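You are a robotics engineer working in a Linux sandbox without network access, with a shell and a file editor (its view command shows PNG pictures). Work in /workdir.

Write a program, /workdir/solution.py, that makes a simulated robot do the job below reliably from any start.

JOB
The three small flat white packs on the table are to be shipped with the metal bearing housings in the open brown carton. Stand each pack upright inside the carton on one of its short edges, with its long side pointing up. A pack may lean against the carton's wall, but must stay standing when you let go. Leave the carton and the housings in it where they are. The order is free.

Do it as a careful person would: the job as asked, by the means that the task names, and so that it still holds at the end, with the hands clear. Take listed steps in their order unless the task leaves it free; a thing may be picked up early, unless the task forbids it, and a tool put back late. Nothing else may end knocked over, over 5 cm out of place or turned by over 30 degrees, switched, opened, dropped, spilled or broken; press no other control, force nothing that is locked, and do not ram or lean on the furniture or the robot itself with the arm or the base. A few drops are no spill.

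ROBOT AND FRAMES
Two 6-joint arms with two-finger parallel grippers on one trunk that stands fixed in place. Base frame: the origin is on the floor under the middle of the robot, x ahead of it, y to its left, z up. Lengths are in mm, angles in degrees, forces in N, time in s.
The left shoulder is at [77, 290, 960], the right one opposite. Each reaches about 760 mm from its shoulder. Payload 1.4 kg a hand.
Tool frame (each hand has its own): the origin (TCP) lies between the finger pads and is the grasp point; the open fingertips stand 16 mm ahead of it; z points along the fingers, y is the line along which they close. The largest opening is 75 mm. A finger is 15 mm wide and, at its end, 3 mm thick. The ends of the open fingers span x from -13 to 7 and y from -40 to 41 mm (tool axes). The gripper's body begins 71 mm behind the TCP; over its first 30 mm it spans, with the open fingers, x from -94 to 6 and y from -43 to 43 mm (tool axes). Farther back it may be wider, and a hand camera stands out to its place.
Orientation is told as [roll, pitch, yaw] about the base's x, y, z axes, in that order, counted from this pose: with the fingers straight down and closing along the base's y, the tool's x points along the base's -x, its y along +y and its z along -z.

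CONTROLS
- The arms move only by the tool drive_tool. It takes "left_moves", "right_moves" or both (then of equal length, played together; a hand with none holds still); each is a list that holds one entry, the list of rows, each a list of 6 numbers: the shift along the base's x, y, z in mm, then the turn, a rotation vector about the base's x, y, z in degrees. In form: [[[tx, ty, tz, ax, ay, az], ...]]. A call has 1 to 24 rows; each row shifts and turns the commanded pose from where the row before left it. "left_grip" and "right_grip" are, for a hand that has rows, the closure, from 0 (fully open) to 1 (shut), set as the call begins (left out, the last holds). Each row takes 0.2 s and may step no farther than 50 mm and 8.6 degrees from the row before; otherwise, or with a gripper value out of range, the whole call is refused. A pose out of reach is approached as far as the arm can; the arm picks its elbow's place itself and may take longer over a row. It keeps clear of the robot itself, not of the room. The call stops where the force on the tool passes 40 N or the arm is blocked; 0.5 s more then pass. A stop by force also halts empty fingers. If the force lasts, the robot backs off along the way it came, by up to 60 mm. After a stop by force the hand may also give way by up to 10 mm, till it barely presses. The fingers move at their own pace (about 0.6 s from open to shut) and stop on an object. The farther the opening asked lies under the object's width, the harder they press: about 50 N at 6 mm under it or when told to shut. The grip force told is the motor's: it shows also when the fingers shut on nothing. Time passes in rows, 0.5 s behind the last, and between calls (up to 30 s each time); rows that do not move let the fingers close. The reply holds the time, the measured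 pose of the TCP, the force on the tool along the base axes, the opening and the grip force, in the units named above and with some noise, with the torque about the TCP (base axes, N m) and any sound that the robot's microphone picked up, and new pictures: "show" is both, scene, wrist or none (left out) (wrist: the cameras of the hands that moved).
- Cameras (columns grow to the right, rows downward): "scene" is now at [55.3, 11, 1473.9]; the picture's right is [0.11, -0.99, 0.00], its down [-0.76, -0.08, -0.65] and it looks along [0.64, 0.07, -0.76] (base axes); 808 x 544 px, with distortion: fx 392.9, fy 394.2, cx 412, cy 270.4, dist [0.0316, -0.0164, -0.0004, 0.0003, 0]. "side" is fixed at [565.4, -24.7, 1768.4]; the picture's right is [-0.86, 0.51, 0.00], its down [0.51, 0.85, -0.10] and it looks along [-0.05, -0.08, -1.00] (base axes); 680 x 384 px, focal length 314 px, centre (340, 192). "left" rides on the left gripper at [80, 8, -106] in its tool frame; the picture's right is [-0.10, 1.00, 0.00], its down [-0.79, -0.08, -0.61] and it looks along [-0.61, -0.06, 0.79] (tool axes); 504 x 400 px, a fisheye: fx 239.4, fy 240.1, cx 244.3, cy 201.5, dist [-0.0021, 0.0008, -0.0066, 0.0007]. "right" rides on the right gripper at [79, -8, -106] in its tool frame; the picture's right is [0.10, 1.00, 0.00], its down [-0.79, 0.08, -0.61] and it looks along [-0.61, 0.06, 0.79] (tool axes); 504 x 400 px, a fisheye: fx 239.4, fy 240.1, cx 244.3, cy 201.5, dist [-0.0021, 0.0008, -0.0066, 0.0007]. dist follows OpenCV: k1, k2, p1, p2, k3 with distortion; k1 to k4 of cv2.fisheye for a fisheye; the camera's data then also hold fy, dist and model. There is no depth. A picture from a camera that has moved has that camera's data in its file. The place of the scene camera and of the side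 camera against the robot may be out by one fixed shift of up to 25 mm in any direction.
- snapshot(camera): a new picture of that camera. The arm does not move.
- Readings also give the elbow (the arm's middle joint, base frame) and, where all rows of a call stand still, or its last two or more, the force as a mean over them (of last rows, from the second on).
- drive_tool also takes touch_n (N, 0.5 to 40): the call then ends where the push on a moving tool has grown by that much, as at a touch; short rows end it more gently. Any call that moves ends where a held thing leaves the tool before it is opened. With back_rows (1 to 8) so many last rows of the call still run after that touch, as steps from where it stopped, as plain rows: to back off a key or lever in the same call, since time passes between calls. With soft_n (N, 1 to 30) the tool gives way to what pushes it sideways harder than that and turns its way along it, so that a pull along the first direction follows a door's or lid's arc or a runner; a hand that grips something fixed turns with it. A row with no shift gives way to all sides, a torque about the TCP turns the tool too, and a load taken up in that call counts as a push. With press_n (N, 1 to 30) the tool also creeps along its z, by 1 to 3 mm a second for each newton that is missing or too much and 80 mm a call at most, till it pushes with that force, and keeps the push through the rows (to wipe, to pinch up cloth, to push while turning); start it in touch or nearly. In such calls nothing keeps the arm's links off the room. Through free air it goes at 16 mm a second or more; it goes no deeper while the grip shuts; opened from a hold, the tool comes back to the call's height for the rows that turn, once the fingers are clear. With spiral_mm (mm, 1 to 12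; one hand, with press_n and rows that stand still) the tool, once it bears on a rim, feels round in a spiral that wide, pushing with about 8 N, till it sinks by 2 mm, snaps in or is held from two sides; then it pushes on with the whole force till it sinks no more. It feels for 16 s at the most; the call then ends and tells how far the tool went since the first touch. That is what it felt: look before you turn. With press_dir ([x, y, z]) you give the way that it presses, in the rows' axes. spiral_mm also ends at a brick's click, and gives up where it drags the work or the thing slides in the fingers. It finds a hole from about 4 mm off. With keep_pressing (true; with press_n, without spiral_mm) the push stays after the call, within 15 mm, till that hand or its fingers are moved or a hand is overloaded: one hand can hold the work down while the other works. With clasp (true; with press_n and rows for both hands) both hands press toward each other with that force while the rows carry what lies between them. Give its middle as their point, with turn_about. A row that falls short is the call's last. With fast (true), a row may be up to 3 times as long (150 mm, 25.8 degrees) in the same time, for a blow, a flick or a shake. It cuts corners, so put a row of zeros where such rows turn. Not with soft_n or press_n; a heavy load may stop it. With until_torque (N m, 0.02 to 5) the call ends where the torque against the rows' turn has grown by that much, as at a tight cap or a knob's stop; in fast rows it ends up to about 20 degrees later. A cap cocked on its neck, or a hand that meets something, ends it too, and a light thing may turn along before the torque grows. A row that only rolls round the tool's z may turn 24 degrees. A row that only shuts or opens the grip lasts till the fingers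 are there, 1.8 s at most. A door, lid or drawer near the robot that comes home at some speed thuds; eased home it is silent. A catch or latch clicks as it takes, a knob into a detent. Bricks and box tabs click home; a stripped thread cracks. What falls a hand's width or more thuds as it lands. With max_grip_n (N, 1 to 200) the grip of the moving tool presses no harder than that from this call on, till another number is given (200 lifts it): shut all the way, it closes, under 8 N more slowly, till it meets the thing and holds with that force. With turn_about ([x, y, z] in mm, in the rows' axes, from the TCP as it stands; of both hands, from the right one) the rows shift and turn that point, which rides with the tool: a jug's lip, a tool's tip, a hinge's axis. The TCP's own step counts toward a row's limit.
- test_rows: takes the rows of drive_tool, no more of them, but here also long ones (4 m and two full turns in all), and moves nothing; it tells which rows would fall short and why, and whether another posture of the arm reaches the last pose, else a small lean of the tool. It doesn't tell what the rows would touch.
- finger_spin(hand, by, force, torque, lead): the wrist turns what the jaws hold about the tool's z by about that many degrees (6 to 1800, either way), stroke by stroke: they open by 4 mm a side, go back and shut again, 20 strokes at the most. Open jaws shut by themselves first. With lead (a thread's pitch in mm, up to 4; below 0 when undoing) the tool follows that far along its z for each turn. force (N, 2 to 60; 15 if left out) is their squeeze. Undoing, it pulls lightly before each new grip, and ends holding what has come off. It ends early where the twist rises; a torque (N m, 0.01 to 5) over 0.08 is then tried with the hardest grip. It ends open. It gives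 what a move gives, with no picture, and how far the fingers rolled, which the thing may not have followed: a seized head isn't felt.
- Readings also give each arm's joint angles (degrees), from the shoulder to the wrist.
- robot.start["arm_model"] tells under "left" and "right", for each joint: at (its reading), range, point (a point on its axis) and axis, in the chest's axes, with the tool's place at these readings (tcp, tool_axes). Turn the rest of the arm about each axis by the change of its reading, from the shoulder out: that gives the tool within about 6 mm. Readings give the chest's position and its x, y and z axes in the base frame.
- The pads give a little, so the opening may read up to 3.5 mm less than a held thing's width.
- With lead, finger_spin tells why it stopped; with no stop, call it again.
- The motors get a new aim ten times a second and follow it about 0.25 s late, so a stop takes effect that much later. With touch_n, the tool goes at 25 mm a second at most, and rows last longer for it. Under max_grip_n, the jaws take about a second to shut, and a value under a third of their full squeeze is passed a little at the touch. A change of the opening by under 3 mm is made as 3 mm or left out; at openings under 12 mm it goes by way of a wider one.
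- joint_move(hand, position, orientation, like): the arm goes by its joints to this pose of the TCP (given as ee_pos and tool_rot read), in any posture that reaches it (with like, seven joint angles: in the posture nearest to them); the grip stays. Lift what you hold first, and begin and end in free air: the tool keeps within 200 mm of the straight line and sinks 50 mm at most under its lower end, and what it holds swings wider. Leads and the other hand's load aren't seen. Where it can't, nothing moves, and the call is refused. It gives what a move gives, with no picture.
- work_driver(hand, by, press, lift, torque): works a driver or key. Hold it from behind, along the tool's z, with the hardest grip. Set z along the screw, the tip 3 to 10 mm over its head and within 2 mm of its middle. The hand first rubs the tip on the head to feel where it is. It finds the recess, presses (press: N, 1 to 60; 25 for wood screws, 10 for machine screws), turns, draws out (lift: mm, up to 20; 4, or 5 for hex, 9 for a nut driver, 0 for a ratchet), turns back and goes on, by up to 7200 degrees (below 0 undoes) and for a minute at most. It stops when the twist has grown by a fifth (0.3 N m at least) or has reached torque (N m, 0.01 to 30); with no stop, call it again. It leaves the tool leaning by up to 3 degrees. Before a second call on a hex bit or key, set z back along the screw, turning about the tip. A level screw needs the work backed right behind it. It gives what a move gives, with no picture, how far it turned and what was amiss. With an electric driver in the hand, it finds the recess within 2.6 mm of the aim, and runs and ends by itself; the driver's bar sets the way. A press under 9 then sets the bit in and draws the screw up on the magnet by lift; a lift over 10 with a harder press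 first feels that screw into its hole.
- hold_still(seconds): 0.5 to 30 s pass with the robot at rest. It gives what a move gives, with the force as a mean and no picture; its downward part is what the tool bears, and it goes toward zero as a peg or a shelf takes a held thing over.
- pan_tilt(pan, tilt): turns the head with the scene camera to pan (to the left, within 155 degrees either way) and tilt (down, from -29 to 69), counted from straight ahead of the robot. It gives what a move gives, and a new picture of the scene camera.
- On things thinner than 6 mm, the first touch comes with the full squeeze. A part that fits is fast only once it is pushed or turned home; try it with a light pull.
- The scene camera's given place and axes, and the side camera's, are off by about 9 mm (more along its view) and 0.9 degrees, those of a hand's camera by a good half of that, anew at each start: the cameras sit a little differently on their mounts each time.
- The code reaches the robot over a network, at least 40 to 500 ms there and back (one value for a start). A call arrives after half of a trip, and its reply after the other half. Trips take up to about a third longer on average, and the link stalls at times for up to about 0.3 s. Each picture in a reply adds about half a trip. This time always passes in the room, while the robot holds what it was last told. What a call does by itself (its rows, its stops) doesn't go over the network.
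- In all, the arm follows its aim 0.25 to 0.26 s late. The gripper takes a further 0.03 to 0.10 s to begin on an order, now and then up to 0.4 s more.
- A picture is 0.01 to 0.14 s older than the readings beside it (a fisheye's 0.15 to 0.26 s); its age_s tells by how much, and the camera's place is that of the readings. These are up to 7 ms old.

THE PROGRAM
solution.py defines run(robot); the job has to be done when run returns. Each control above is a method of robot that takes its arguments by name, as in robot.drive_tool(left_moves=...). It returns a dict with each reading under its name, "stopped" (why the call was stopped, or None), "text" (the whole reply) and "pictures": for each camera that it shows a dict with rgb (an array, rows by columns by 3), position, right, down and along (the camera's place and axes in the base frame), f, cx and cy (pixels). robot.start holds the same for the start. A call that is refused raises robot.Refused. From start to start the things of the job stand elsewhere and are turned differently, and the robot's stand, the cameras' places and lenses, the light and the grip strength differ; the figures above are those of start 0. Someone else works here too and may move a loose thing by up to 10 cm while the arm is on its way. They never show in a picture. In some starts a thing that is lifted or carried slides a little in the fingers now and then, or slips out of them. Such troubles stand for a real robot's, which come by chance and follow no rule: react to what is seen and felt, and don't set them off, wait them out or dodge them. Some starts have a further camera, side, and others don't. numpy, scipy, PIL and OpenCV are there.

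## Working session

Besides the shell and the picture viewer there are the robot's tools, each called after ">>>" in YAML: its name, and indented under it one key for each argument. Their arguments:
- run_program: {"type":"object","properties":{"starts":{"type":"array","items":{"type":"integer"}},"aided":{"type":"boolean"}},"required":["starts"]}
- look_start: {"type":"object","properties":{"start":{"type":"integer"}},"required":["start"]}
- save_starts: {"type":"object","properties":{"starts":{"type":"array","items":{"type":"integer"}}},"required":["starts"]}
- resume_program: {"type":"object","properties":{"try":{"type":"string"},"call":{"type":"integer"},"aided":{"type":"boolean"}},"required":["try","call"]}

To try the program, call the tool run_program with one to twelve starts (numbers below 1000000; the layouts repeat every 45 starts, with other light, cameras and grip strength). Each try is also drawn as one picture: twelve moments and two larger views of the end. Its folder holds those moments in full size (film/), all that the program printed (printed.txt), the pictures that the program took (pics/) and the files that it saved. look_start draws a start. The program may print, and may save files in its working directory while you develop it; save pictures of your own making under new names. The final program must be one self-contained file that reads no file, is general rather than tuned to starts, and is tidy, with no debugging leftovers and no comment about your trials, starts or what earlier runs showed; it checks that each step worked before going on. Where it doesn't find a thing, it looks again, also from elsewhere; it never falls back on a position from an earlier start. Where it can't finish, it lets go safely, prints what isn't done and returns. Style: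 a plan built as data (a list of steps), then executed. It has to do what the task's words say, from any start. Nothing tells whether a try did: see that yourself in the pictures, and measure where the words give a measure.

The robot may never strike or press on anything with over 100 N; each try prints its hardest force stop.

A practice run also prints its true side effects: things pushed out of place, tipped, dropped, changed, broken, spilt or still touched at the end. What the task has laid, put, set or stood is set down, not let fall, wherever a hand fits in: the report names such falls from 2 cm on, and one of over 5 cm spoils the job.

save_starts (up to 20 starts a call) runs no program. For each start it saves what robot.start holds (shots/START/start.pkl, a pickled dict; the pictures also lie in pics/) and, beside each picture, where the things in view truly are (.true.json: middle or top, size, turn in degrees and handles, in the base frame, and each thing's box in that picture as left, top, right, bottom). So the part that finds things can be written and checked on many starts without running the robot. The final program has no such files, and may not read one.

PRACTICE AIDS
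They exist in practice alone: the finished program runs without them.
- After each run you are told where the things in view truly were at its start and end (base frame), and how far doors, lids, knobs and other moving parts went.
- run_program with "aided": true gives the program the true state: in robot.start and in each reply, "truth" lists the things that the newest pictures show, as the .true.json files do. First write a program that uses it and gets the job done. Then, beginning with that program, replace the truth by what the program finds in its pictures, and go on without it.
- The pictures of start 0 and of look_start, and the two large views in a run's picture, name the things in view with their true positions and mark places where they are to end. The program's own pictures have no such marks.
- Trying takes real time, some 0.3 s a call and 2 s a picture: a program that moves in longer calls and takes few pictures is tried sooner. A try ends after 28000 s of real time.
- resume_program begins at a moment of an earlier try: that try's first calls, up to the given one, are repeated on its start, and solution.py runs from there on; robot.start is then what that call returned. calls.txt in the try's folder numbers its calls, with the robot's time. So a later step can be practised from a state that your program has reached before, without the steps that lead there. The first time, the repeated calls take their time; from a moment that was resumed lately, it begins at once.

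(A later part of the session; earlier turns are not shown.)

```bash
cd /workdir && sed -E 's/ +/ /g' runs/057_start1041/log.txt | grep -v -E "survey|orient" | cut -c1-190 | sed -n 12,175p
```

```text
 [7] pack 1 [519.1 194.2 2.2] est(c) [-185.2 -121.4 8. ] true-est [-14.3 -3.7 0. ] tilt 0
 tips True [ 1.8 -0.5 -3.3 0.1 0.7 0.6]
 [8] pack 1 [519.8 200.2 2.3] est(c) [-195.1 -124.1 8. ] true-est [-4.4 -1. 0. ] tilt 0
 [9] pack 1 [519.7 201.8 2.5] est(c) [-196.1 -123.5 8. ] true-est [-3.3 -1.7 0. ] tilt 0
#40 t83.1 turn the pack upright left -46
 plan_pivot cost=10.2 wall=1.0 along=48.0 tip=-12.0 tilt=16.0 extra=0.0
 [10] carton 0.86 [646.1 7. -89.6] swing 46.1 pinch [-18.1 0. 2.7] est(c) [-65.7 -87. 179.5] true-est [ 0.8 5.2 -1.5] tilt 13 (was 46; )
 pivot #47 n3 off [-8.4 1.6 -1.5] F [-3.6 -0.7 -1. ] w 49.9 q 52
 DRIFT #48 pivot [-13.6 -0.1 -16.4] q3 54.4
 DRIFT #49 settle [-13.4 -0.1 -16.9] q3 55.0
 DRIFT #50 settle [-16.3 -2.6 -17. ] q3 54.9
 DRIFT #51 pivot [-24.4 -3.5 -25.8] q3 90.7
 [11] carton 0.84 [646.3 7.4 -89.6] swing -49.9 pinch [-27. 0. 5.4] est(c) [ -57.2 -107.3 160.4] true-est [-0.6 1.3 -1.4] tilt 87 (was -50; 1.61)
#53 t103.0 stand the pack in the carton left cost=43.0 wall=1.0 along=0.0 tip=-12.0 lean=30.0 rest=16.0 drop=35.0 arch=10.0 slope=0.0 inward=14.0 hand=left
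 [12] carton 0.74 [648.6 5.9 -89.9] swing -51.1 pinch [-27.6 0. 4. ] est(c) [-11.7 -39.6 166.7] true-est [-0.7 -1. -0.7] tilt 97 (was -50; 1.56)
 lower #56 n0 off [-0.2 2.5 1.3] F [ 1. -1.3 -0.1] w 49.7 q 38
 lower #58 n1 off [ 1. 0.7 -0.7] F [10.7 -4.9 0.6] w 49.7 q 30
 [13] carton 0.97 [651.2 3.1 -90.2] swing -51.1 pinch [-27.6 0. 4. ] est(c) [-11.1 -48.4 87.1] true-est [-0.6 -1.2 0.9] tilt 104
 lower #62 n2 off [ 1.6 -0.7 5.7] F [-5.2 2.5 -3. ] w 49.9 q 30
 lower #65 n2 off [ 0.8 2.5 -5.9] F [-5.9 2.5 -2.8] w 49.9 q 32
 lower #68 n2 off [-0. 1.9 -4.2] F [ 5.4 -2.4 0.9] w 49.9 q 30
 lower #71 n2 off [-0.8 -1.6 1.3] F [ 1.1 0.3 -1. ] w 49.9 q 31
#74 t132.2 check that the pack stands cost=43.0 wall=1.0 along=0.0 tip=-12.0 lean=30.0 rest=16.0 drop=35.0 arch=10.0 slope=0.0 inward=14.0 hand=left out=4.0 found=1.0 checked=0.0
 [14] carton 0.90 [651.5 3.7 -90.3]
 standing 0.92/0.77 [ 1. -9. 5.] est(c) [ -0. -57. 38.] true-est [12. -1.5 0. ] tilt 90
trouble: a pack stands too near the place that was meant for the next one
 [15] carton 0.93 [651.6 3.8 -90.2]
#80 t143.8 grip the pack with the left hand left 1
 [16] pack 1 [671.6 240.8 24.3] est(c) [-237.1 19. 8. ] true-est [-3.2 6.4 0. ] tilt 0
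 [17] pack 1 [671.9 239.6 24.2] est(c) [-235.8 19.5 8. ] true-est [-4.4 5.9 0. ] tilt 0
 [18] pack 1 [672. 240.9 24.4] est(c) [-237. 19.9 8. ] true-est [-3.2 5.5 0. ] tilt 0
#94 t170.9 turn the pack upright left -34
 plan_pivot cost=9.7 wall=1.0 along=48.0 tip=-12.0 tilt=16.0 extra=0.0
 [19] carton 0.88 [651.2 3.7 -90.2] swing 46.4 pinch [-21.6 0. 1.2] est(c) [-64.6 -79.7 183.7] true-est [ 0.9 4.9 -2.7] tilt 14 (was 46; )
 pivot #102 n3 off [-6.4 0.3 -1.6] F [ 2.3 -2.8 0.1] w 49.9 q 52
 DRIFT #103 pivot [-13.9 -4.7 -15.3] q3 46.4
 DRIFT #104 settle [-13.2 -1.6 -15.3] q3 46.9
 DRIFT #105 settle [-13.8 -2.2 -16.1] q3 47.9
 DRIFT #106 settle [-16.3 -2.4 -17.2] q3 46.3
 DRIFT #107 pivot [-25.4 -4.5 -23.4] q3 73.0
 [20] carton 0.91 [651.2 4. -90.2] swing -37.6 pinch [-29. 0. 4.6] est(c) [ -56.7 -105.3 160.9] true-est [-1. 0.2 1.1] tilt 89 (was -38; 1.71)
#109 t191.7 stand the pack in the carton left cost=78.5 wall=0.0 along=36.0 tip=30.0 lean=18.0 rest=16.0 drop=35.0 arch=0.0 slope=0.5 inward=14.0 hand=left
 [21] carton 0.90 [651.8 3.7 -90.3] swing -44.5 pinch [-25. 0. 4.] est(c) [-76.3 -14.9 171.3] true-est [-2.3 1.7 -2.3] tilt 107 (was -38; 1.69)
 lower #114 n2 off [1.5 0.2 1.6] F [ 1.6 -1.1 -1.3] w 49.7 q 32
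 lower #118 n3 off [ 1.4 -1. -1.5] F [ 1.7 -1.3 -1.4] w 49.7 q 41
 [22] carton 0.90 [651.8 3.8 -90.3] swing -44.5 pinch [-25. 0. 4.] est(c) [-85. 16.2 90.4] true-est [-2.5 1.8 -2.4] tilt 106
 lower #122 n2 off [ 1.5 -2.8 3. ] F [ 1.9 -2. -1. ] w 49.9 q 45
 lower #125 n2 off [-0.5 -0.3 -4.7] F [-9.1 2.7 -0.9] w 49.9 q 46
 lower #127 n1 off [ 0.6 0.4 -0.6] F [-6.8 1.4 -2.7] w 49.9 q 44
 lower #129 n1 off [ 0.5 0.1 -0.4] F [ 7.8 -3.2 0.3] w 49.9 q 46
#132 t225.7 check that the pack stands cost=78.5 wall=0.0 along=36.0 tip=30.0 lean=18.0 rest=16.0 drop=35.0 arch=0.0 slope=0.5 inward=14.0 hand=left out=4.0 found=1.0 checked=0.0
 [23] carton 0.98 [651.8 3.2 -90.3]
 standing 1.00/0.88 [ 0. 33.6 0. ] est(c) [-97. 36. 38.] true-est [-2.9 -1.5 0. ] tilt 90
#139 t236.4 draw the pack nearer left 0
 plan_drag cost=9.7 path=[-77.3 20.7 0. ] arm=left press=(cost=3.0 aside=0.0 tilt=22.0 roll=-105.0 spot=0.0)
 [24] pack 1 [ 476.4 -154.4 60.5] est(c) [ 158.4 -174.7 8. ] true-est [-0.4 0.1 0. ] tilt 0
 [25] pack 1 [ 407.8 -139.6 59.1] est(c) [ 143.6 -243.8 8. ] true-est [-2. 1.7 0. ] tilt 0
#156 t266.8 grip the pack with the left hand left 0
 [26] pack 1 [ 409.2 -136.9 59. ] est(c) [ 140. -242.2 8. ] true-est [1.6 0.2 0. ] tilt 0
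 [27] pack 1 [ 409.3 -136.1 59.1] est(c) [ 139.1 -242. 8. ] true-est [ 2.6 -0.1 0. ] tilt 0
 [28] pack 1 [ 409. -136.3 59.2] est(c) [ 139.3 -242.3 8. ] true-est [2.4 0.2 0. ] tilt 0
#168 t283.9 turn the pack upright left -39
 plan_pivot cost=9.9 wall=1.0 along=48.0 tip=-12.0 tilt=16.0 extra=0.0
 [29] carton 0.90 [652.1 1.6 -90.4] swing 45.8 pinch [-19.5 0. 1.9] est(c) [-59.9 -82.7 179.9] true-est [ 0.3 7.7 -1.9] tilt 15 (was 46; )
 pivot #176 n3 off [-10.4 1.7 -4.6] F [ 1.8 -2.5 -1.1] w 49.9 q 50
 DRIFT #177 pivot [-12.9 -4.1 -16.1] q3 46.8
 DRIFT #178 settle [-11.6 -1.5 -16.1] q3 46.8
 DRIFT #179 settle [-11.9 -2.5 -16.2] q3 47.0
 DRIFT #180 settle [-12.8 -3.9 -16.2] q3 47.4
 DRIFT #181 pivot [-21.9 -4.2 -24.3] q3 80.2
 DRIFT #182 settle [-23. -6.7 -24.5] q3 80.5
 DRIFT #183 settle [-22.3 -4.1 -24.6] q3 80.5
 DRIFT #184 settle [-22.8 -6.1 -23.6] q3 80.7
 [30] carton 0.89 [652.1 1.8 -90.4] swing -45.7 pinch [-26.2 0. 4.4] est(c) [ -59.1 -104.4 161.8] true-est [ 0.5 3.4 -1.8] tilt 89 (was -43; 1.72)
#186 t311.4 stand the pack in the carton left cost=38.3 wall=1.0 along=54.0 tip=-6.0 lean=28.0 rest=11.0 drop=35.0 arch=10.0 slope=0.0 inward=14.0 hand=left
 [31] carton 0.78 [652.7 1.4 -90.5] swing -42.4 pinch [-28.6 0. 4.4] est(c) [-58.4 -40.6 167.1] true-est [-0. 0.6 -0.1] tilt 95 (was -46; 1.66)
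 lower #190 n1 off [ 3. -0.2 0.2] F [12.3 -4.3 3.2] w 49.7 q 36
 lower #191 n0 off [ 0.9 -1. 0.7] F [ 4.9 -1. 0.8] w 49.7 q 28
 [32] carton 0.95 [653.6 0.7 -90.5] swing -42.4 pinch [-28.6 0. 4.4] est(c) [-59.9 -52.2 89.4] true-est [0.1 1.2 1.6] tilt 102
 lower #195 n2 off [3.4 0.5 8. ] F [-3.2 1.3 0.2] w 49.9 q 28
trouble: the left hand cannot get the pack down to the carton's floor
 [33] carton 0.00 (110, 0.8) [653.6 0.7 -90.5] swing -39.0 pinch [-28.6 0. 4.4] est(c) [-31.8 -5. 262. ] true-est [ 0.6 0.1 -0. ] tilt 124
 [34] carton 0.91 (110, 0.8) [647.4 4.7 -90.7] swing -39.0 pinch [-28.6 0. 4.4] est(c) [-105.4 -154.8 178.3] true-est [-3.1 -2.5 2.7] tilt 146
 [35] carton 0.98 (25, 0.7) [648.4 5.2 -90.6] swing -39.0 pinch [-28.6 0. 4.4] est(c) [-113.3 -36.6 294.3] true-est [-4.2 -3.4 1.7] tilt 98
#205 t346.8 turn the pack upright left -39
#205 t346.8 stand the pack in the carton left cost=41.8 wall=1.0 along=54.0 tip=-6.0 lean=28.0 rest=11.0 drop=35.0 arch=10.0 slope=0.0 inward=14.0 hand=left
 [36] carton 0.84 [651.2 2.9 -90.6] swing -45.4 pinch [-26.6 0. 3.4] est(c) [-62.9 -50.1 172.4] true-est [ 0.1 1.2 -0.4] tilt 94 (was -39; 1.70)
 lower #210 n2 off [ 2.6 -0.6 -0.4] F [-0.1 -0.2 -0.2] w 49.9 q 36
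 lower #214 n3 off [ 2.5 -0.1 0.8] F [-3.2 0.6 -2.4] w 49.9 q 29
 [37] carton 0.97 [653.8 1.5 -90.6] swing -45.4 pinch [-26.6 0. 3.4] est(c) [-60. -51.6 89.1] true-est [ 0.1 0.6 -1.1] tilt 101
 lower #218 n2 off [3.7 1.1 3.7] F [-3.4 0.7 -1.9] w 49.9 q 29
 lower #221 n2 off [1. 1.4 6.6] F [ 3.1 -1. 0. ] w 49.9 q 28
trouble: the left hand cannot get the pack down to the carton's floor
 [38] carton 0.85 (110, 0.8) [650.8 0.4 -90.6] swing -39.0 pinch [-26.6 0. 3.4] est(c) [-33.3 -3.8 264.5] true-est [-0.9 -1. -5.5] tilt 124
 [39] carton 0.88 (25, 0.7) [649.9 2. -90.9] swing -39.0 pinch [-26.6 0. 3.4] est(c) [-104.7 -161.8 176.3] true-est [-5.1 -1.4 1.7] tilt 143
#229 t391.0 turn the pack upright left -39
#229 t391.0 stand the pack in the carton left cost=49.9 wall=1.0 along=54.0 tip=-6.0 lean=28.0 rest=11.0 drop=35.0 arch=10.0 slope=0.0 inward=14.0 hand=left
 [40] carton 0.83 [651.9 0.9 -90.9] swing -38.5 pinch [-28. 0. 5.8] est(c) [-62. -51.7 165. ] true-est [ 0.2 1.9 -0. ] tilt 92 (was -39; 1.73)
 lower #233 n1 off [-0.3 0.1 -1.1] F [-4.3 2.3 -2.1] w 49.9 q 42
 lower #237 n3 off [ 2.5 -2.4 2. ] F [ 9.9 -3.7 0.6] w 49.9 q 30
 [41] carton 0.90 [653.3 -0.1 -90.9] swing -38.5 pinch [-28. 0. 5.8] est(c) [-57.9 -53.2 91.2] true-est [0.1 1.2 0.8] tilt 99
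 lower #241 n2 off [ 2.5 1.6 -1.9] F [10.4 -4.8 -1.9] w 49.9 q 25
 lower #244 n2 off [ 1.8 -2. 4.3] F [-8.6 3.4 -2.9] w 49.9 q 30
 lower #247 n2 off [ 4.2 -1.3 10.1] F [ 0.9 0. -0.1] w 49.9 q 28
trouble: the left hand cannot get the pack down to the carton's floor
 [42] carton 0.00 (110, 0.8) [653.3 -0.1 -90.9] swing -38.5 pinch [-28. 0. 5.8] est(c) [-44.2 -10.5 267.5] true-est [ 0.8 -1. -1.5] tilt 114
 [43] carton 0.93 (110, 0.8) [650.5 2.2 -91. ] swing -38.5 pinch [-28. 0. 5.8] est(c) [-106.8 -159.3 181. ] true-est [-2.9 -2. 1. ] tilt 143
 [44] carton 0.91 (25, 0.7) [650.8 4.1 -90.9] swing -38.5 pinch [-28. 0. 5.8] est(c) [-110.3 -36.4 294.7] true-est [-3.1 -0.7 0.3] tilt 95
#257 t443.8 turn the pack upright left -39
#257 t443.8 stand the pack in the carton left cost=55.9 wall=1.0 along=54.0 tip=-6.0 lean=28.0 rest=11.0 drop=35.0 arch=10.0 slope=0.0 inward=14.0 hand=left
 [45] carton 0.80 [652.8 2.5 -90.9] swing -38.5 pinch [-28. 0. 5.2] est(c) [-62.5 -49.8 166.5] true-est [-0.2 0.9 0.5] tilt 92 (was -38; 1.74)
 lower #261 n1 off [ 0.5 -0.6 -1.3] F [-1.8 1.4 -0.7] w 49.9 q 40
 DRIFT #262 lower [13.3 -1.1 22.1] q3 24.8
 lower #265 n3 off [ 5.9 -0.6 10. ] F [-10.2 3.4 -1.1] w 49.9 q 31
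trouble: the left hand is held up on its way into the carton
 [46] carton 0.92 (110, 0.8) [655. 5.3 -90.3] swing -38.5 pinch [-28. 0. 5.2] est(c) [-42.8 -9.8 264.1] true-est [-2.6 -0.7 0.9] tilt 114
 [47] carton 0.86 (25, 0.7) [653. 4.3 -90.5] swing -38.5 pinch [-28. 0. 5.2] est(c) [-109.7 -158. 180.8] true-est [-2.9 -1.1 1.2] tilt 143
#274 t480.5 turn the pack upright left -39
#274 t480.5 stand the pack in the carton left cost=63.6 wall=1.0 along=54.0 tip=-6.0 lean=28.0 rest=11.0 drop=35.0 arch=10.0 slope=0.0 inward=14.0 hand=left
 [48] carton 0.81 [654.4 3. -90.5] swing -39.1 pinch [-28. -0.6 4.6] est(c) [-60.9 -45.2 167.3] true-est [0.4 1.3 1.7] tilt 91 (was -38; 1.72)
 lower #278 n0 off [0.3 0.9 1.5] F [ 0.5 0.2 -0.4] w 49.9 q 41
 DRIFT #279 lower [17.2 -2.4 29.1] q3 23.2
 lower #282 n3 off [ 6.3 -1.1 13.5] F [-1.5 -0.2 0. ] w 49.9 q 26
trouble: the left hand is held up on its way into the carton
 [49] carton 0.00 (110, 0.8) [654.4 3. -90.5] swing -39.1 pinch [-28. -0.6 4.6] est(c) [-42.9 -9.3 267.8] true-est [-2.4 -0.1 -1.8] tilt 113
 [50] carton 0.92 (110, 0.8) [651.5 2. -90.8] swing -39.1 pinch [-28. -0.6 4.6] est(c) [-108.8 -159.8 181.4] true-est [-2.9 -1.4 0.6] tilt 141
 [51] carton 0.89 (25, 0.7) [652.1 4.5 -90.6] swing -39.1 pinch [-28. -0.6 4.6] est(c) [-110.1 -33.6 296.9] true-est [-1.2 -0.5 0.1] tilt 93
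#292 t521.3 turn the pack upright left -39
#292 t521.3 stand the pack in the carton left cost=68.0 wall=1.0 along=54.0 tip=-6.0 lean=28.0 rest=11.0 drop=35.0 arch=10.0 slope=0.0 inward=14.0 hand=left
 [52] carton 0.80 [653.1 1.7 -90.6] swing -36.1 pinch [-27.8 0. 5.2] est(c) [-63.8 -47.9 165.9] true-est [0.1 1.1 1.1] tilt 89 (was -39; 1.72)
 lower #296 n1 off [-1.2 -1.2 0.5] F [-5.7 3.1 -2.6] w 49.9 q 43
 lower #300 n3 off [ 3.1 0.1 -4.4] F [ 2.3 -1.6 -1.5] w 49.9 q 31
 [53] carton 0.98 [654.3 1.5 -90.7] swing -36.1 pinch [-27.8 0. 5.2] est(c) [-59. -54.4 86.7] true-est [-0.9 1.5 1.3] tilt 97
 lower #304 n2 off [ 2.7 -0.3 0.8] F [-8.4 3.6 -3. ] w 49.9 q 29
 lower #307 n2 off [ 3.3 -1.3 4.8] F [-7.9 2.6 -3.4] w 49.9 q 29
 lower #310 n2 off [ 2.9 -2.8 5. ] F [-4.8 2.3 -1.2] w 49.9 q 28
 lower #313 n2 off [ 3.8 -1.4 5.9] F [-2.9 1.4 -0.9] w 49.9 q 30
#316 t560.2 check that the pack stands cost=68.0 wall=1.0 along=54.0 tip=-6.0 lean=28.0 rest=11.0 drop=35.0 arch=10.0 slope=0.0 inward=14.0 hand=left out=4.0 found=1.0 checked=0.0
 [54] carton 0.91 [654.4 1.9 -90.6]
 standing 0.86/0.75 [ 1. 27.4 8.4] est(c) [-54. -57. 38.] true-est [20.9 -1.9 19. ] tilt 87
#321 t567.5 check that the pack stands cost=43.0 wall=1.0 along=-9.0 tip=-12.0 lean=30.0 rest=16.0 drop=35.0 arch=10.0 slope=0.0 inward=14.0 hand=left out=5.0 found=1.0 checked=1.0
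 [55] carton 0.99 [654.3 1.4 -90.7]
 standing 0.88/0.92 0.0 est(c) [ 9. -57. 38.] true-est [12.9 -3.8 0. ] tilt 90
 [56] carton 0.83 [654.5 1.2 -90.7]
 standing 0.67/0.78 0.0 est(c) [ 9. -57. 38.] true-est [12.9 -3.8 0. ] tilt 90
 [57] carton 0.87 [654.4 0.9 -90.7]
 standing 0.86/0.80 [ 1. -17. 1.6] est(c) [ 9. -57. 38.] true-est [12.9 -3.8 0. ] tilt 90
#329 t576.3 check that the pack stands cost=78.5 wall=0.0 along=33.6 tip=30.0 lean=18.0 rest=16.0 drop=35.0 arch=0.0 slope=0.5 inward=14.0 hand=left out=0.0 found=1.0 checked=1.0
 [58] carton 1.00 [654. 0.5 -90.7]
 standing 1.00/0.89 [ 0. 33.2 -1. ] est(c) [-97. 33.6 38. ] true-est [-2.9 -0.1 0. ] tilt 90
done ['[-33. -59. 57.] 87', '[-100. 34. 38.] 90', '[ 22. -61. 38.] 90']
```

```bash
cd /workdir && sed -E 's/ +/ /g' runs/057_start1035/log.txt | grep -v -E "survey|orient|DRIFT|\] carton [0-9.]+ +\[[^]]*\]$|\] pack" | cut -c1-170 | sed -n 10,175p
```

```text
#37 t72.8 turn the pack upright right -23
 plan_pivot cost=9.8 wall=0.0 along=0.0 tip=12.0 tilt=16.0 extra=0.0
 [10] carton 0.98 [639.1 -34. -19.4] swing 46.1 pinch [-20. 0. 1.9] est(c) [-122.8 -13.7 175.7] true-est [ 1.5 0.5 -3.7] tilt 25 (was 46; )
 [11] carton 0.99 [639.1 -34. -19.4] swing -27.1 pinch [-24. 0. 3.] est(c) [-142.7 -13.9 156.8] true-est [0.2 0.8 0.2] tilt 88 (was -27; 1.59)
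#52 t91.7 stand the pack in the carton right cost=15.6 wall=0.0 along=36.0 tip=24.0 lean=12.0 rest=11.0 drop=9.0 arch=0.0 slope=1.0 inward=14.0 hand=right
 [12] carton 1.00 [638.6 -34.2 -19.4] swing -27.4 pinch [-23. 0. 4.6] est(c) [-76.4 -29.4 170.6] true-est [ 0.8 0.2 -1.6] tilt 101 (was -27; 1.72)
 lower #57 n3 off [-0.8 -0.8 -8.6] F [2.5 1.4 0.3] w 49.8 q 34
 lower #60 n2 off [-0.4 1. -1.2] F [-2.6 -1.3 -0.2] w 49.8 q 45
 [13] carton 1.00 [638.6 -34.3 -19.4] swing -27.4 pinch [-23. 0. 4.6] est(c) [-89.3 2.4 91.7] true-est [ 1.7 0.2 -0.7] tilt 102
 lower #64 n2 off [ 2.2 -0.8 2. ] F [-2.5 -1.6 -0.7] w 49.8 q 51
 lower #67 n2 off [ 2.1 -0.3 -1.8] F [ 6.4 3.3 -0.4] w 49.8 q 49
 lower #68 n0 off [-0.4 -0.9 0.8] F [-6.4 -2.7 -0.9] w 49.8 q 48
 lower #71 n2 off [-0.2 0.9 -3.4] F [ 7.1 3.5 -0.6] w 49.8 q 48
#74 t120.0 check that the pack stands cost=15.6 wall=0.0 along=36.0 tip=24.0 lean=12.0 rest=11.0 drop=9.0 arch=0.0 slope=1.0 inward=14.0 hand=right out=4.0 found=1.0 chec
 standing 1.00/0.68 [ 0. 32.8 1.6] est(c) [-97. 36. 38.] true-est [-3.3 -2.8 0. ] tilt 90
#79 t128.5 draw the pack nearer right 1
 plan_drag cost=13.0 path=[-180. 0. 0.] arm=left press=(cost=5.2 aside=0.0 tilt=37.0 roll=75.0 spot=0.0)
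#91 t153.9 grip the pack with the right hand right 1
trouble: the right hand does not see the pack where it was
#102 t172.8 grip the pack with the right hand right 0
#117 t200.2 turn the pack upright right -28
 plan_pivot cost=7.0 wall=0.0 along=0.0 tip=12.0 tilt=16.0 extra=0.0
 TEXT 118 stopped in row 5 (right hand): the held thing left the tool; the commanded pose is now the measured one [448.1, 25.0, 923.4] [-7.5, -47.5, 63.8] [-1.2, -0.9, -1
trouble: the pack slipped out of the fingers
#121 t207.8 grip the pack with the right hand right 0
#135 t234.1 turn the pack upright right -28
 plan_pivot cost=7.4 wall=1.0 along=72.0 tip=0.0 tilt=16.0 extra=0.0
 [27] carton 0.88 [638.2 -31.6 -19.3] swing 41.8 pinch [-18.2 0. 4. ] est(c) [-74.3 -82.4 177.7] true-est [-0.5 4.8 -2.7] tilt 16 (was 42; )
 pivot #142 n3 off [-4. -3.8 -2.7] F [-4.9 -3.9 -2. ] w 50.2 q 50
 [28] carton 0.83 [638.1 -31.4 -19.4] swing -33.1 pinch [-31. 0. 3.4] est(c) [ -73.4 -104.6 153.7] true-est [ 0.7 -2.8 3.3] tilt 90 (was -32; 1.63)
#149 t252.7 stand the pack in the carton right cost=25.3 wall=1.0 along=-24.0 tip=-30.0 lean=12.0 rest=16.0 drop=0.0 arch=0.0 slope=1.0 inward=14.0 hand=right
 [29] carton 0.79 [637.9 -31.6 -19.4] swing -32.5 pinch [-30. -0.3 5.6] est(c) [-66.5 -34.4 167.6] true-est [-1.8 -0. 1.4] tilt 107 (was -33; 1.72)
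 lower #151 n0 off [0.7 0.3 0.3] F [-1.7 0.5 1.1] w 49.8 q 36
 lower #152 n0 off [-0.3 -1. -0.7] F [-3.1 -1.8 -0.1] w 49.8 q 46
 [30] carton 0.96 [637.8 -31.4 -19.4] swing -32.5 pinch [-30. -0.3 5.6] est(c) [-24. -47.3 92.3] true-est [-1.6 0.7 1.7] tilt 107
 lower #156 n2 off [0.5 1. 1.1] F [ 1.4 1.7 -2.2] w 49.8 q 52
 lower #157 n0 off [0.1 0. 1.1] F [-6.4 -2.3 0.1] w 49.8 q 49
 lower #158 n0 off [-0.2 -0.6 -1.1] F [-7.4 -4.3 -0.7] w 49.8 q 47
 lower #161 n2 off [0.7 2.3 2.3] F [-0.9 -1.2 2.4] w 49.8 q 44
#164 t274.1 check that the pack stands cost=25.3 wall=1.0 along=-24.0 tip=-30.0 lean=12.0 rest=16.0 drop=0.0 arch=0.0 slope=1.0 inward=14.0 hand=right out=4.0 found=1.0 c
 standing 0.83/0.60 0.0 est(c) [ 24. -57. 38.] true-est [-3.4 9.2 0. ] tilt 112
 standing 0.90/0.60 0.0 est(c) [ 24. -57. 38.] true-est [-3.4 9.2 0. ] tilt 112
 standing 0.96/0.67 0.0 est(c) [ 24. -57. 38.] true-est [-3.4 9.2 0. ] tilt 112
 stray 4.4 n3 tilt 87 up 40 est(c) [ 29.5 -34.8 51.9] true-est [ -8.9 -13. -13.9] tilt 112
 stray 3.7 n3 tilt 62 up 68 est(c) [ 24.2 -46.5 42. ] true-est [-3.6 -1.3 -4. ] tilt 112
trouble: no pack is seen standing where it was put
 stray 2.0 n4 tilt 70 up 20 est(c) [ 20.8 -46.8 39.9] true-est [-0.1 -1. -1.9] tilt 112
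 stray 4.0 n4 tilt 69 up 21 est(c) [ 20.7 -49.8 38.1] true-est [-0.1 2. -0.1] tilt 112
 nudge left [ -9. -25.3 -0. ] None
 nudge right [ -9. -25.3 -0. ] None
 nudge left [ -7. -19.6 -0. ] None
 nudge right [ -7. -19.6 -0. ] None
 nudge left [ -5.7 -15.8 -0. ] None
 nudge right [ -5.7 -15.8 -0. ] None
 nudge left [ -4.7 -13. -0. ] None
 nudge right [ -4.7 -13. -0. ] cost=11.5 yaw=75.0 tilt=20.0 lean=-30.0 ahead=-6.0 aside=-15.0
#190 t329.8 tip the leaning pack upright right
 nudge #194 n1 off [-0.2 -1. -0.8] F [ 3. 1.5 -0.5] w 0.0 q 51
 stray 3.1 n4 tilt 88 up 3 est(c) [ 19.9 -60.9 38.7] true-est [ 1.4 -0.5 -0.7] tilt 90
 stray 5.7 n4 tilt 90 up 0 est(c) [ 21.2 -59.1 37.4] true-est [ 0.1 -2.4 0.6] tilt 90
#212 t385.9 draw the pack nearer right 0
 plan_drag cost=16.9 path=[-251.1 -67.3 0. ] arm=left press=(cost=2.6 aside=0.0 tilt=31.0 roll=0.0 spot=0.0)
#226 t423.4 grip the pack with the right hand right 0
#240 t444.8 turn the pack upright right -42
 plan_pivot cost=9.5 wall=1.0 along=72.0 tip=0.0 tilt=16.0 extra=0.0
 [54] carton 0.96 [637. -29. -19.7] swing 46.1 pinch [-17.8 0. 3.4] est(c) [-72.7 -82.2 178.3] true-est [-0.5 5.5 -0.3] tilt 4 (was 46; )
 [55] carton 0.95 [637. -28.9 -19.7] swing -46.0 pinch [-28.6 -0.9 5. ] est(c) [ -74.3 -103.9 156.5] true-est [ 2.4 -1.8 1.5] tilt 89 (was -46; 1.64)
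#252 t462.6 stand the pack in the carton right cost=28.9 wall=1.0 along=48.0 tip=-6.0 lean=26.0 rest=16.0 drop=26.0 arch=10.0 slope=0.5 inward=28.0 hand=right
 [56] carton 1.00 [637. -28.8 -19.7] swing -45.4 pinch [-28.8 -0.9 5.2] est(c) [-59. -23.4 163. ] true-est [-0. -1.4 2. ] tilt 102 (was -46; 1.75)
 lower #254 n0 off [ 2. 1.4 -0.2] F [-5.7 -2.8 -1.6] w 49.8 q 43
 lower #255 n0 off [0.2 1.2 0.3] F [-1.7 -1.1 0. ] w 49.8 q 44
 [57] carton 0.96 [637.1 -28.7 -19.7] swing -45.4 pinch [-28.8 -0.9 5.2] est(c) [-53.9 -47. 88.4] true-est [ 0.3 -0.4 1.6] tilt 108
 lower #259 n2 off [ 2.4 0.9 -1.8] F [-0.8 0.7 -1.5] w 49.8 q 45
 lower #262 n2 off [ 1.5 0.3 -3.9] F [ 3.8 2.6 -0.7] w 49.8 q 43
 lower #264 n1 off [-0.1 0.7 -0.8] F [8.1 3.8 0. ] w 49.8 q 43
 lower #267 n2 off [0.5 1.3 6.6] F [-6.2 -1.7 -1.2] w 49.8 q 41
#270 t487.0 check that the pack stands cost=28.9 wall=1.0 along=48.0 tip=-6.0 lean=26.0 rest=16.0 drop=26.0 arch=10.0 slope=0.5 inward=28.0 hand=right out=4.0 found=1.0 c
 standing 0.86/0.84 0.0 est(c) [-48. -57. 38.] true-est [4. 6.9 1. ] tilt 108
 standing 0.67/0.61 0.0 est(c) [-48. -57. 38.] true-est [4. 6.9 1. ] tilt 108
 standing 0.84/0.77 0.0 est(c) [-48. -57. 38.] true-est [4. 6.9 1. ] tilt 108
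 stray 4.7 n3 tilt 85 up 23 est(c) [-30.8 -41.3 44.6] true-est [-13.2 -8.8 -5.6] tilt 108
 stray 4.5 n3 tilt 86 up 22 est(c) [-32.5 -41.5 45.3] true-est [-11.4 -8.6 -6.3] tilt 108
trouble: no pack is seen standing where it was put
 stray 2.4 n4 tilt 75 up 18 est(c) [-36.8 -30.7 45.3] true-est [ -7.1 -19.3 -6.3] tilt 108
 stray 2.1 n4 tilt 74 up 16 est(c) [-42.6 -49.3 37.1] true-est [-1.4 -0.8 1.9] tilt 108
 stray 3.2 n4 tilt 82 up 8 est(c) [-44.9 -43.5 37.8] true-est [ 0.9 -6.6 1.2] tilt 108
 stray 2.0 n4 tilt 89 up 11 est(c) [-37. -39.7 41.5] true-est [ -7. -10.4 -2.5] tilt 108
 stray 3.7 n4 tilt 83 up 7 est(c) [-45.2 -43. 38. ] true-est [ 1.2 -7.1 1. ] tilt 108
 stray 2.2 n4 tilt 88 up 10 est(c) [-37.3 -40.3 41. ] true-est [-6.6 -9.7 -2. ] tilt 108
 stray 3.6 n2 tilt 87 up 10 est(c) [-315. -79.4 40.4] true-est [214.2 110.3 -2.4] tilt 90
 stray -1.5 n4 tilt 70 up 20 est(c) [-321.4 -50.7 34.4] true-est [220.6 81.6 3.6] tilt 90
 stray 2.9 n4 tilt 89 up 1 est(c) [-44.2 -38.2 37.8] true-est [ 0.2 -11.9 1.2] tilt 108
 stray 2.6 n4 tilt 71 up 19 est(c) [-42.9 -51.2 37.5] true-est [-1.1 1.2 1.5] tilt 108
 stray 0.8 n4 tilt 69 up 22 est(c) [-44.7 -50.3 42.4] true-est [ 0.8 0.2 -3.4] tilt 108
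 stray 1.1 n2 tilt 61 up 39 est(c) [-89.9 -98.3 40.6] true-est [45.9 48.2 -1.6] tilt 108
 stray 1.1 n2 tilt 89 up 90 est(c) [-116.3 -38.2 25.6] true-est [15.5 69.2 12.4] tilt 90
 stray 1.3 n2 tilt 84 up 9 est(c) [ 70.3 -88.7 39.3] true-est [-48.9 27.3 -1.3] tilt 90
 stray 1.1 n2 tilt 28 up 65 est(c) [ 49.1 315.2 28.6] true-est [-149.9 -284.3 9.4] tilt 90
 stray 4.0 n2 tilt 9 up 81 est(c) [248.4 -80.6 12.6] true-est [-226.9 19.2 25.4] tilt 90
 stray 0.9 n2 tilt 76 up 14 est(c) [157.3 21.9 39. ] true-est [-135.9 -83.3 -1. ] tilt 90
#403 t775.5 check that the pack stands cost=15.6 wall=0.0 along=32.8 tip=24.0 lean=12.0 rest=11.0 drop=9.0 arch=0.0 slope=1.0 inward=14.0 hand=right out=1.6 found=1.0 che
 standing 1.00/0.67 [ 0. 33.2 1.6] est(c) [-97. 32.8 38. ] true-est [-3.8 -1.9 0. ] tilt 90
#407 t786.4 check that the pack stands right
 standing 0.77/0.84 0.0 est(c) [ 21.2 -57. 38. ] true-est [ 0.2 -4.4 0. ] tilt 90
 standing 0.73/0.76 0.0 est(c) [ 21.2 -57. 38. ] true-est [ 0.2 -4.4 0. ] tilt 90
 standing 0.87/0.80 [ 1. -17.2 -1. ] est(c) [ 21.2 -57. 38. ] true-est [ 0.2 -4.4 0. ] tilt 90
#415 t797.3 check that the pack stands cost=28.9 wall=1.0 along=48.0 tip=-6.0 lean=26.0 rest=16.0 drop=26.0 arch=10.0 slope=0.5 inward=28.0 hand=right out=4.0 found=0.0 c
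 standing 0.86/0.84 0.0 est(c) [-48. -57. 38.] true-est [4. 6.9 1. ] tilt 108
 standing 0.80/0.63 0.0 est(c) [-48. -57. 38.] true-est [4. 6.9 1. ] tilt 108
 standing 0.82/0.76 0.0 est(c) [-48. -57. 38.] true-est [4. 6.9 1. ] tilt 108
 stray 4.5 n3 tilt 85 up 24 est(c) [-31.1 -38.8 44.6] true-est [-12.9 -11.3 -5.6] tilt 108
 stray 4.3 n3 tilt 81 up 18 est(c) [-35.7 -42.6 43.6] true-est [-8.3 -7.5 -4.6] tilt 108
trouble: no pack is seen standing where it was put
 stray 3.0 n4 tilt 87 up 15 est(c) [-35.9 -38.3 43.1] true-est [ -8.1 -11.8 -4.1] tilt 108
 stray 2.0 n4 tilt 73 up 17 est(c) [-42.7 -49. 37.7] true-est [-1.3 -1.1 1.3] tilt 108
 stray 3.1 n4 tilt 82 up 8 est(c) [-45.3 -43.6 38.1] true-est [ 1.3 -6.5 0.9] tilt 108
 stray 2.3 n4 tilt 89 up 12 est(c) [-36.2 -39.5 41.4] true-est [ -7.8 -10.6 -2.4] tilt 108
 stray 2.5 n4 tilt 82 up 8 est(c) [-45. -44.1 37.6] true-est [ 1. -6. 1.4] tilt 108
 stray 2.4 n4 tilt 85 up 14 est(c) [-35.7 -36.1 42.5] true-est [ -8.3 -13.9 -3.5] tilt 108
 stray 2.9 n4 tilt 88 up 12 est(c) [-37.5 -38.7 42.9] true-est [ -6.5 -11.3 -3.9] tilt 108
 stray 1.5 n4 tilt 75 up 23 est(c) [-34.5 -35.6 53.6] true-est [ -9.5 -14.5 -14.6] tilt 108
 stray 3.0 n4 tilt 84 up 6 est(c) [-45.4 -42.9 37.9] true-est [ 1.4 -7.2 1.1] tilt 108
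 stray 2.0 n4 tilt 89 up 15 est(c) [-35.7 -40. 43. ] true-est [ -8.3 -10.1 -4. ] tilt 108
 stray 0.1 n4 tilt 79 up 86 est(c) [-32.1 -52.4 34.6] true-est [-11.9 2.3 4.4] tilt 108
 stray 1.1 n2 tilt 66 up 57 est(c) [ -89.8 -103.7 42.5] true-est [45.9 53.6 -3.5] tilt 108
 stray 1.6 n2 tilt 88 up 87 est(c) [-114.4 -39.9 25.2] true-est [ 70.4 -10.2 13.8] tilt 108
 stray 1.4 n4 tilt 90 up 87 est(c) [-114.1 -40.9 26.8] true-est [70.1 -9.1 12.2] tilt 108
 stray 1.5 n2 tilt 81 up 86 est(c) [ 79.9 -75.2 30.4] true-est [-58.5 13.8 7.6] tilt 90
 stray 0.8 n4 tilt 88 up 88 est(c) [ 79.5 -73.3 25.3] true-est [-58.1 11.9 12.7] tilt 90
 stray 1.1 n2 tilt 89 up 2 est(c) [-68.1 90. 37.4] true-est [-32.7 -59. 0.6] tilt 90
 stray 3.2 n2 tilt 14 up 80 est(c) [246.5 -81.8 16.1] true-est [-225.1 20.4 21.9] tilt 90
 stray 0.8 n2 tilt 88 up 89 est(c) [114.2 38.6 24.4] true-est [ -92.8 -100. 13.6] tilt 90
#565 t1110.0 check that the pack stands cost=15.6 wall=0.0 along=33.2 tip=24.0 lean=12.0 rest=11.0 drop=9.0 arch=0.0 slope=1.0 inward=14.0 hand=right out=1.6 found=1.0 ch
 standing 1.00/0.72 [ 0. 32.8 1.6] est(c) [-97. 33.2 38. ] true-est [-3.8 -2.3 0. ] tilt 90
#569 t1120.4 check that the pack stands right
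 standing 0.86/0.80 [ 1. -20.2 0. ] est(c) [ 17.2 -57. 38. ] true-est [ 4.2 -4.4 0. ] tilt 90
#573 t1127.7 check that the pack stands cost=28.9 wall=1.0 along=48.0 tip=-6.0 lean=26.0 rest=16.0 drop=26.0 arch=10.0 slope=0.5 inward=28.0 hand=right out=4.0 found=0.0 
 standing 0.87/0.78 0.0 est(c) [-48. -57. 38.] true-est [4. 6.9 1. ] tilt 108
 standing 0.73/0.63 0.0 est(c) [-48. -57. 38.] true-est [4. 6.9 1. ] tilt 108
 standing 0.81/0.72 0.0 est(c) [-48. -57. 38.] true-est [4. 6.9 1. ] tilt 108
 stray 3.6 n3 tilt 87 up 25 est(c) [-31.5 -42.6 45.3] true-est [-12.5 -7.5 -6.3] tilt 108
 stray 3.3 n3 tilt 83 up 20 est(c) [-33. -42.8 43.8] true-est [-11. -7.3 -4.8] tilt 108
trouble: no pack is seen standing where it was put
 stray 3.4 n4 tilt 82 up 8 est(c) [-44.3 -43.4 37.9] true-est [ 0.4 -6.7 1.1] tilt 108
 stray 2.4 n4 tilt 88 up 12 est(c) [-36.2 -39.9 41.6] true-est [ -7.7 -10.2 -2.6] tilt 108
#598 t1177.2 check that the pack stands cost=15.6 wall=0.0 along=32.8 tip=24.0 lean=12.0 rest=11.0 drop=9.0 arch=0.0 slope=1.0 inward=14.0 hand=right out=1.6 found=1.0 ch
 standing 1.00/0.69 [ 0. 32.8 1.6] est(c) [-97. 32.8 38. ] true-est [-3.8 -1.9 0. ] tilt 90
#602 t1183.1 check that the pack stands right
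 standing 0.79/0.80 0.0 est(c) [ 20.2 -57. 38. ] true-est [ 1.2 -4.4 0. ] tilt 90
 standing 0.79/0.76 0.0 est(c) [ 20.2 -57. 38. ] true-est [ 1.2 -4.4 0. ] tilt 90
 standing 0.90/0.78 [ 1. -21.8 0.6] est(c) [ 20.2 -57. 38. ] true-est [ 1.2 -4.4 0. ] tilt 90
#611 t1195.4 check that the pack stands right
 standing 0.85/0.75 0.0 est(c) [-36.2 -57. 38. ] true-est [-7.7 6.9 1. ] tilt 108
 standing 0.64/0.56 0.0 est(c) [-36.2 -57. 38. ] true-est [-7.7 6.9 1. ] tilt 108
 standing 0.83/0.62 0.0 est(c) [-36.2 -57. 38. ] true-est [-7.7 6.9 1. ] tilt 108
 stray 3.4 n3 tilt 88 up 10 est(c) [-43.1 -40.1 42.4] true-est [ -0.9 -10. -3.4] tilt 108
 stray 3.3 n3 tilt 88 up 11 est(c) [-41.9 -39.6 42. ] true-est [ -2.1 -10.5 -3. ] tilt 108
done ['[-101. 31. 38.] 90', '[ 21. -61. 38.] 90', '[-44. -50. 39.] 108']
```

```bash
cd /workdir && cat lib/g_stray.py; sed -n '/^def wall_match/,$p' lib/f_see.py; grep -n housings runs/057_start1035/log.txt
```

```text
# ----------------------------------------------------------------------------- finding a pack however it has fallen

FACES = np.vstack([np.eye(3), -np.eye(3)])
EDGE_FACES = np.array([(a, b) for a, b in itertools.combinations(range(6), 2) if (a - b) % 3]).T
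EDGE_RUNS = np.cross(*FACES[EDGE_FACES]) * PACK
EDGE_ENDS = np.concatenate([FACES[EDGE_FACES].sum(0) * PACK / 2 + way * EDGE_RUNS for way in (-0.5, 0.5)])
EDGE_LENGTHS = np.linalg.norm(EDGE_RUNS, axis=1)
DOT_EDGES = np.repeat(np.arange(12), np.round(EDGE_LENGTHS / 9).astype(int))
DOT_SHARES = np.concatenate([(np.arange(n, dtype=np.float32) + 0.5) / n for n in np.bincount(DOT_EDGES)])[:, None]
CORE = vector(*np.mgrid[-28:29:14, -18:19:12].reshape(2, -1), 0)
DICE = np.random.default_rng(0)


class LevelView:
    """A picture redrawn on a level plane, a pixel to the millimetre, with only the carton's inside or outside."""

    def __init__(self, view, carton, middle, inside, known):
        self.eye, self.corner = place(view.pose), np.r_[middle[:2] - 200, TABLE + 40]
        points = self.corner + vector(*np.mgrid[:400, :400][::-1], 0)
        pixels = view.project(points)
        red, green, blue = np.moveaxis(cv2.GaussianBlur(view.rgb, (0, 0), 0.7), -1, 0)
        self.light = sample(np.log(np.maximum(1.4 * blue - 0.4 * red, 0) + 10), pixels)
        self.darkest = cv2.erode(sample(np.log(green + 10), pixels), np.ones((7, 7), np.uint8))
        self.inside = inside
        if inside:
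            self.clear = self.cover(carry(carton, box_corners(CARTON / 2 - WALL - 2)[::2] * (X + Y) + CARTON * Z))
        else:
            self.clear = 1 - self.cover(carry(carton_middle(carton), box_corners(CARTON / 2 + 2)))
        self.clear *= sample(view.clear, pixels, cv2.INTER_NEAREST) * (unit(self.eye - points)[..., 2] > 0.45)
        for pack in known:
            self.clear *= 1 - self.cover(carry(pack, box_corners(PACK / 2 + (3 if inside else 15))))
        yellow = sample(view.yellow, pixels)
        patches = cv2.morphologyEx(cv2.GaussianBlur(yellow, (0, 0), 2), cv2.MORPH_TOPHAT, np.ones((35, 35), np.uint8))
        self.yellow = np.clip(25 * patches - 2, 0, 4) * (self.darkest > 3) * self.clear

    def at(self, points):
        share = (self.corner[2] - self.eye[2]) / (points[..., 2:] - self.eye[2])
        return (self.eye + (points - self.eye) * share - self.corner)[..., :2].astype(np.float32)

    def cover(self, points):
        return cv2.fillConvexPoly(np.zeros((400, 400), np.uint8), cv2.convexHull(self.at(points).astype(np.int32)), 1)

    def evidence(self, packs, width):
        """About how many centimetres of each pack's edges show, less what speaks against it: a pack has no dark spots."""
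        eye = np.einsum("nji,nj->ni", packs[:, :3, :3], self.eye - place(packs))
        facing = np.clip(8 * (eye @ FACES.T - abs(FACES) @ PACK / 2) / np.linalg.norm(eye, axis=1, keepdims=True), 0, 1)
        shade = facing * (0.6 + 0.4 * np.maximum(packs[:, 2, :3] @ FACES.T, 0))
        ends = carry(packs, EDGE_ENDS)
        start, end = np.split(self.at(ends), 2, axis=1)
        length = np.linalg.norm(end - start, axis=-1) + 1e-6
        if self.inside:
            weight = np.subtract(*shade.T[EDGE_FACES]).T * np.clip((ends[:, :12, 2] + ends[:, 12:, 2]) / 60 - TABLE / 30, 0.3, 1)
        else:
            weight = 0.4 * (np.maximum(*facing.T[EDGE_FACES]) + abs(np.subtract(*facing.T[EDGE_FACES]))).T
        weight = weight * np.minimum(length / EDGE_LENGTHS, 1)
        dots = start[:, DOT_EDGES] + (end - start)[:, DOT_EDGES] * DOT_SHARES
        across = ((end - start)[..., ::-1] * np.float32([width, -width]) / length[..., None])[:, DOT_EDGES]
        fall = sample(self.light, dots - across) - sample(self.light, dots + across)
        weight = weight[:, DOT_EDGES] * sample(self.clear, dots, cv2.INTER_NEAREST)
        if not self.inside:
            ridge = sample(self.light, dots) - sample(self.light, dots + across) - fall / 2
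            brass = sample(self.yellow, self.at(carry(packs, [(-13.5, 0, 0), (13.5, 0, 0)]))).min(1)
            return (weight * (np.tanh(12 * np.maximum(abs(fall), 2 * ridge)) - 0.7)).sum(1) + brass
        core = carry(packs, CORE)
        shown = sample(self.clear, self.at(core), cv2.INTER_NEAREST) * (core[..., 2] > TABLE + 18)
        light = sample(self.darkest, self.at(core)) * shown
        spots = (np.clip(light.max(1, keepdims=True) - light - 0.4, 0, 1) * shown).mean(1)
        return ((weight * np.tanh(4 * fall) - 0.4 * abs(weight)).sum(1)
                - 30 * spots * np.maximum(abs(unit(eye)[:, 2]), 0.5))


def resting_poses(carton, middle, span, count=60000):
    """Random poses in which a pack may have come to rest within `span` of a place in the carton or on the table."""
    inside = in_carton(carton, middle)
    yaw = np.where(DICE.random(count) < 0.5, DICE.uniform(0, 180, count), DICE.normal(DICE.choice((0, 90), count), 5))
    lean = DICE.normal(0, DICE.choice((3, 10, 25) if inside else (1, 1, 15), (count, 1)), (count, 3))
    poses = turn(Z, yaw) @ turn(lean) @ turn(np.eye(3), (90, 90, 0))[DICE.integers(0, 3, count)]
    half = abs(poses[:, :3, :3]) @ PACK / 2
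    limit = CARTON[:2] / 2 - WALL - 2 - half[:, :2] if inside else np.inf
    spot = place(inv(carton) @ shift(middle))[:2] + np.minimum(span, 1.15 * limit) * DICE.uniform(-1, 1, (count, 2))
    height = np.maximum(half[:, 2] + DICE.choice((3, 3, PLATE, 20, BOSS[1]), count), DICE.uniform(28, 38, count))
    return carton @ shift(np.c_[np.clip(spot, -limit, limit), height if inside else half[:, 2]]) @ poses


def find_stray(views, carton, housings, known, poses):
    """The likeliest pose of a pack besides the known ones, bred from the given poses, and its score."""
    def score_of(packs, width):
        corners = carry(inv(carton) @ packs, box_corners(PACK / 2))
        lowest, out = corners[..., 2].min(1), (abs(corners[..., :2]) - CARTON[:2] / 2).max(-1)
        within = (PACK / 2 - abs(np.einsum("nkj,nji->nki", solid - place(packs)[:, None], packs[:, :3, :3]))).min(-1)
        faults = [within.max(-1)] + ([2 - lowest, lowest - BOSS[1] - 1, out.max(1) + WALL - 1] if inside
                                     else [abs(lowest) - 2, -out.min(1) - 2])
        return np.mean([level.evidence(packs, width) for level in levels], 0) - np.maximum(faults, 0).sum(0) / 2

    inside = in_carton(carton, place(poses[0]))
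    levels = [LevelView(view, carton, place(poses).mean(0), inside, known) for view in views]
    boss = np.array([(0, 0, -2), (9, 0, -2), (-9, 0, -2), (0, 9, -2), (0, -9, -2), (0, 0, -14)]) + BOSS[1] * Z
    solid = np.vstack([carry(carton, boss + (x, y, 0)) for x, y in housings] + [carry(pack, CORE) for pack in known])
    poses = poses[:, None]
    for width, keep, brood, spread in ((4, 600, 15, 4), (3, 300, 25, 3), (2.2, 120, 40, 2), (1.6, 40, 80, 1.2),
                                       (1.5, 15, 150, 0.7), (1.5, 8, 150, 0.4), (1.5, 1, 1, 0)):
        parts = np.array_split(poses.reshape(-1, 4, 4), 12)
        scores = np.concatenate([score_of(part, width) for part in parts if len(part)]).reshape(poses.shape[:2])
        best = np.argsort(-scores.max(1))[:keep]
        change = DICE.normal(0, spread, (len(best), brood, 6)) * (DICE.random((len(best), brood, 6)) < 0.6)
        change[:, 0] = 0
        poses = poses[best, scores[best].argmax(1), None] @ shift(0.8 * change[..., :3]) @ turn(1.8 * change[..., 3:])
    return poses[0, 0], scores.max()


def in_carton(carton, point):
    return (abs(place(inv(carton) @ shift(point))[:2]) < CARTON[:2] / 2).all()
def wall_match(sightings, slot, half):
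    """Where a box of these half sizes (height, width, thickness) best stands by a slot in all the views, and its score."""
    def pose_in(carton, out):
        return standing_pose(carton, slot, out) @ shift((PACK[0] / 2 - half[0]) * X)

    def score_of(aside, out, twist):
        return np.mean([edge_contrast(view, pose_in(carton, out) @ turn(X, twist) @ shift(vector(0, aside, 0)), top)
                        for (view, carton), top in zip(sightings, tops)], axis=0)

    outlines = [box_outline(half, place(inv(pose_in(carton, 12)) @ view.pose), 3.0) for view, carton in sightings]
    tops = [edges[:, edges[0, :, 0] < 25 - half[0]] for edges in outlines]
    (aside, out, _), score = search(score_of, range(-26, 27, 2), range(-6, 45, 2), (-6, 0, 6))
    return types.SimpleNamespace(wall=slot.wall, along=slot.along + aside, out=out), score


def see_standing(sightings, slot):
    """If a pack stands upright at a slot, rather than on a long edge: the wall, how far along it, its top how far off it."""
    seen, score = wall_match(sightings, slot, PACK / 2)
    fallen = wall_match(sightings, seen, PACK[[1, 0, 2]] / 2)[1]
    return (seen.wall, seen.along, seen.out) if score > max(0.8, fallen + 0.04) and seen.out <= UPRIGHT else None


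def as_standing(carton, pack, most=12):
    """If a pack stands along a wall and leans off it by no more than `most` degrees:
    that wall, how far along it, and its top how far off it."""
    poses = inv(wall_frame(carton, np.arange(4), 0)) @ pack
    wall = (poses[:, 0, 3] - 30 * abs(poses[:, 0, 2])).argmin()
    middle, up = place(poses[wall]), poses[wall, :3, 0] * np.sign(poses[wall, 2, 0])
    lean, tip = np.degrees(np.arcsin(up[:2]))
    if -20 < lean < most and abs(tip) < 12 and middle[0] < 32 and middle[2] < PACK[0] / 2 + HOUSING[2] + 4:
        return wall, middle[1], middle[0] + up[0] * PACK[0] / 2 - PACK[2] / 2
    return None
8:  housings [(-69, -26), (-64, 26), (-2, 26), (4, -28), (64, -29), (65, 29)]
```

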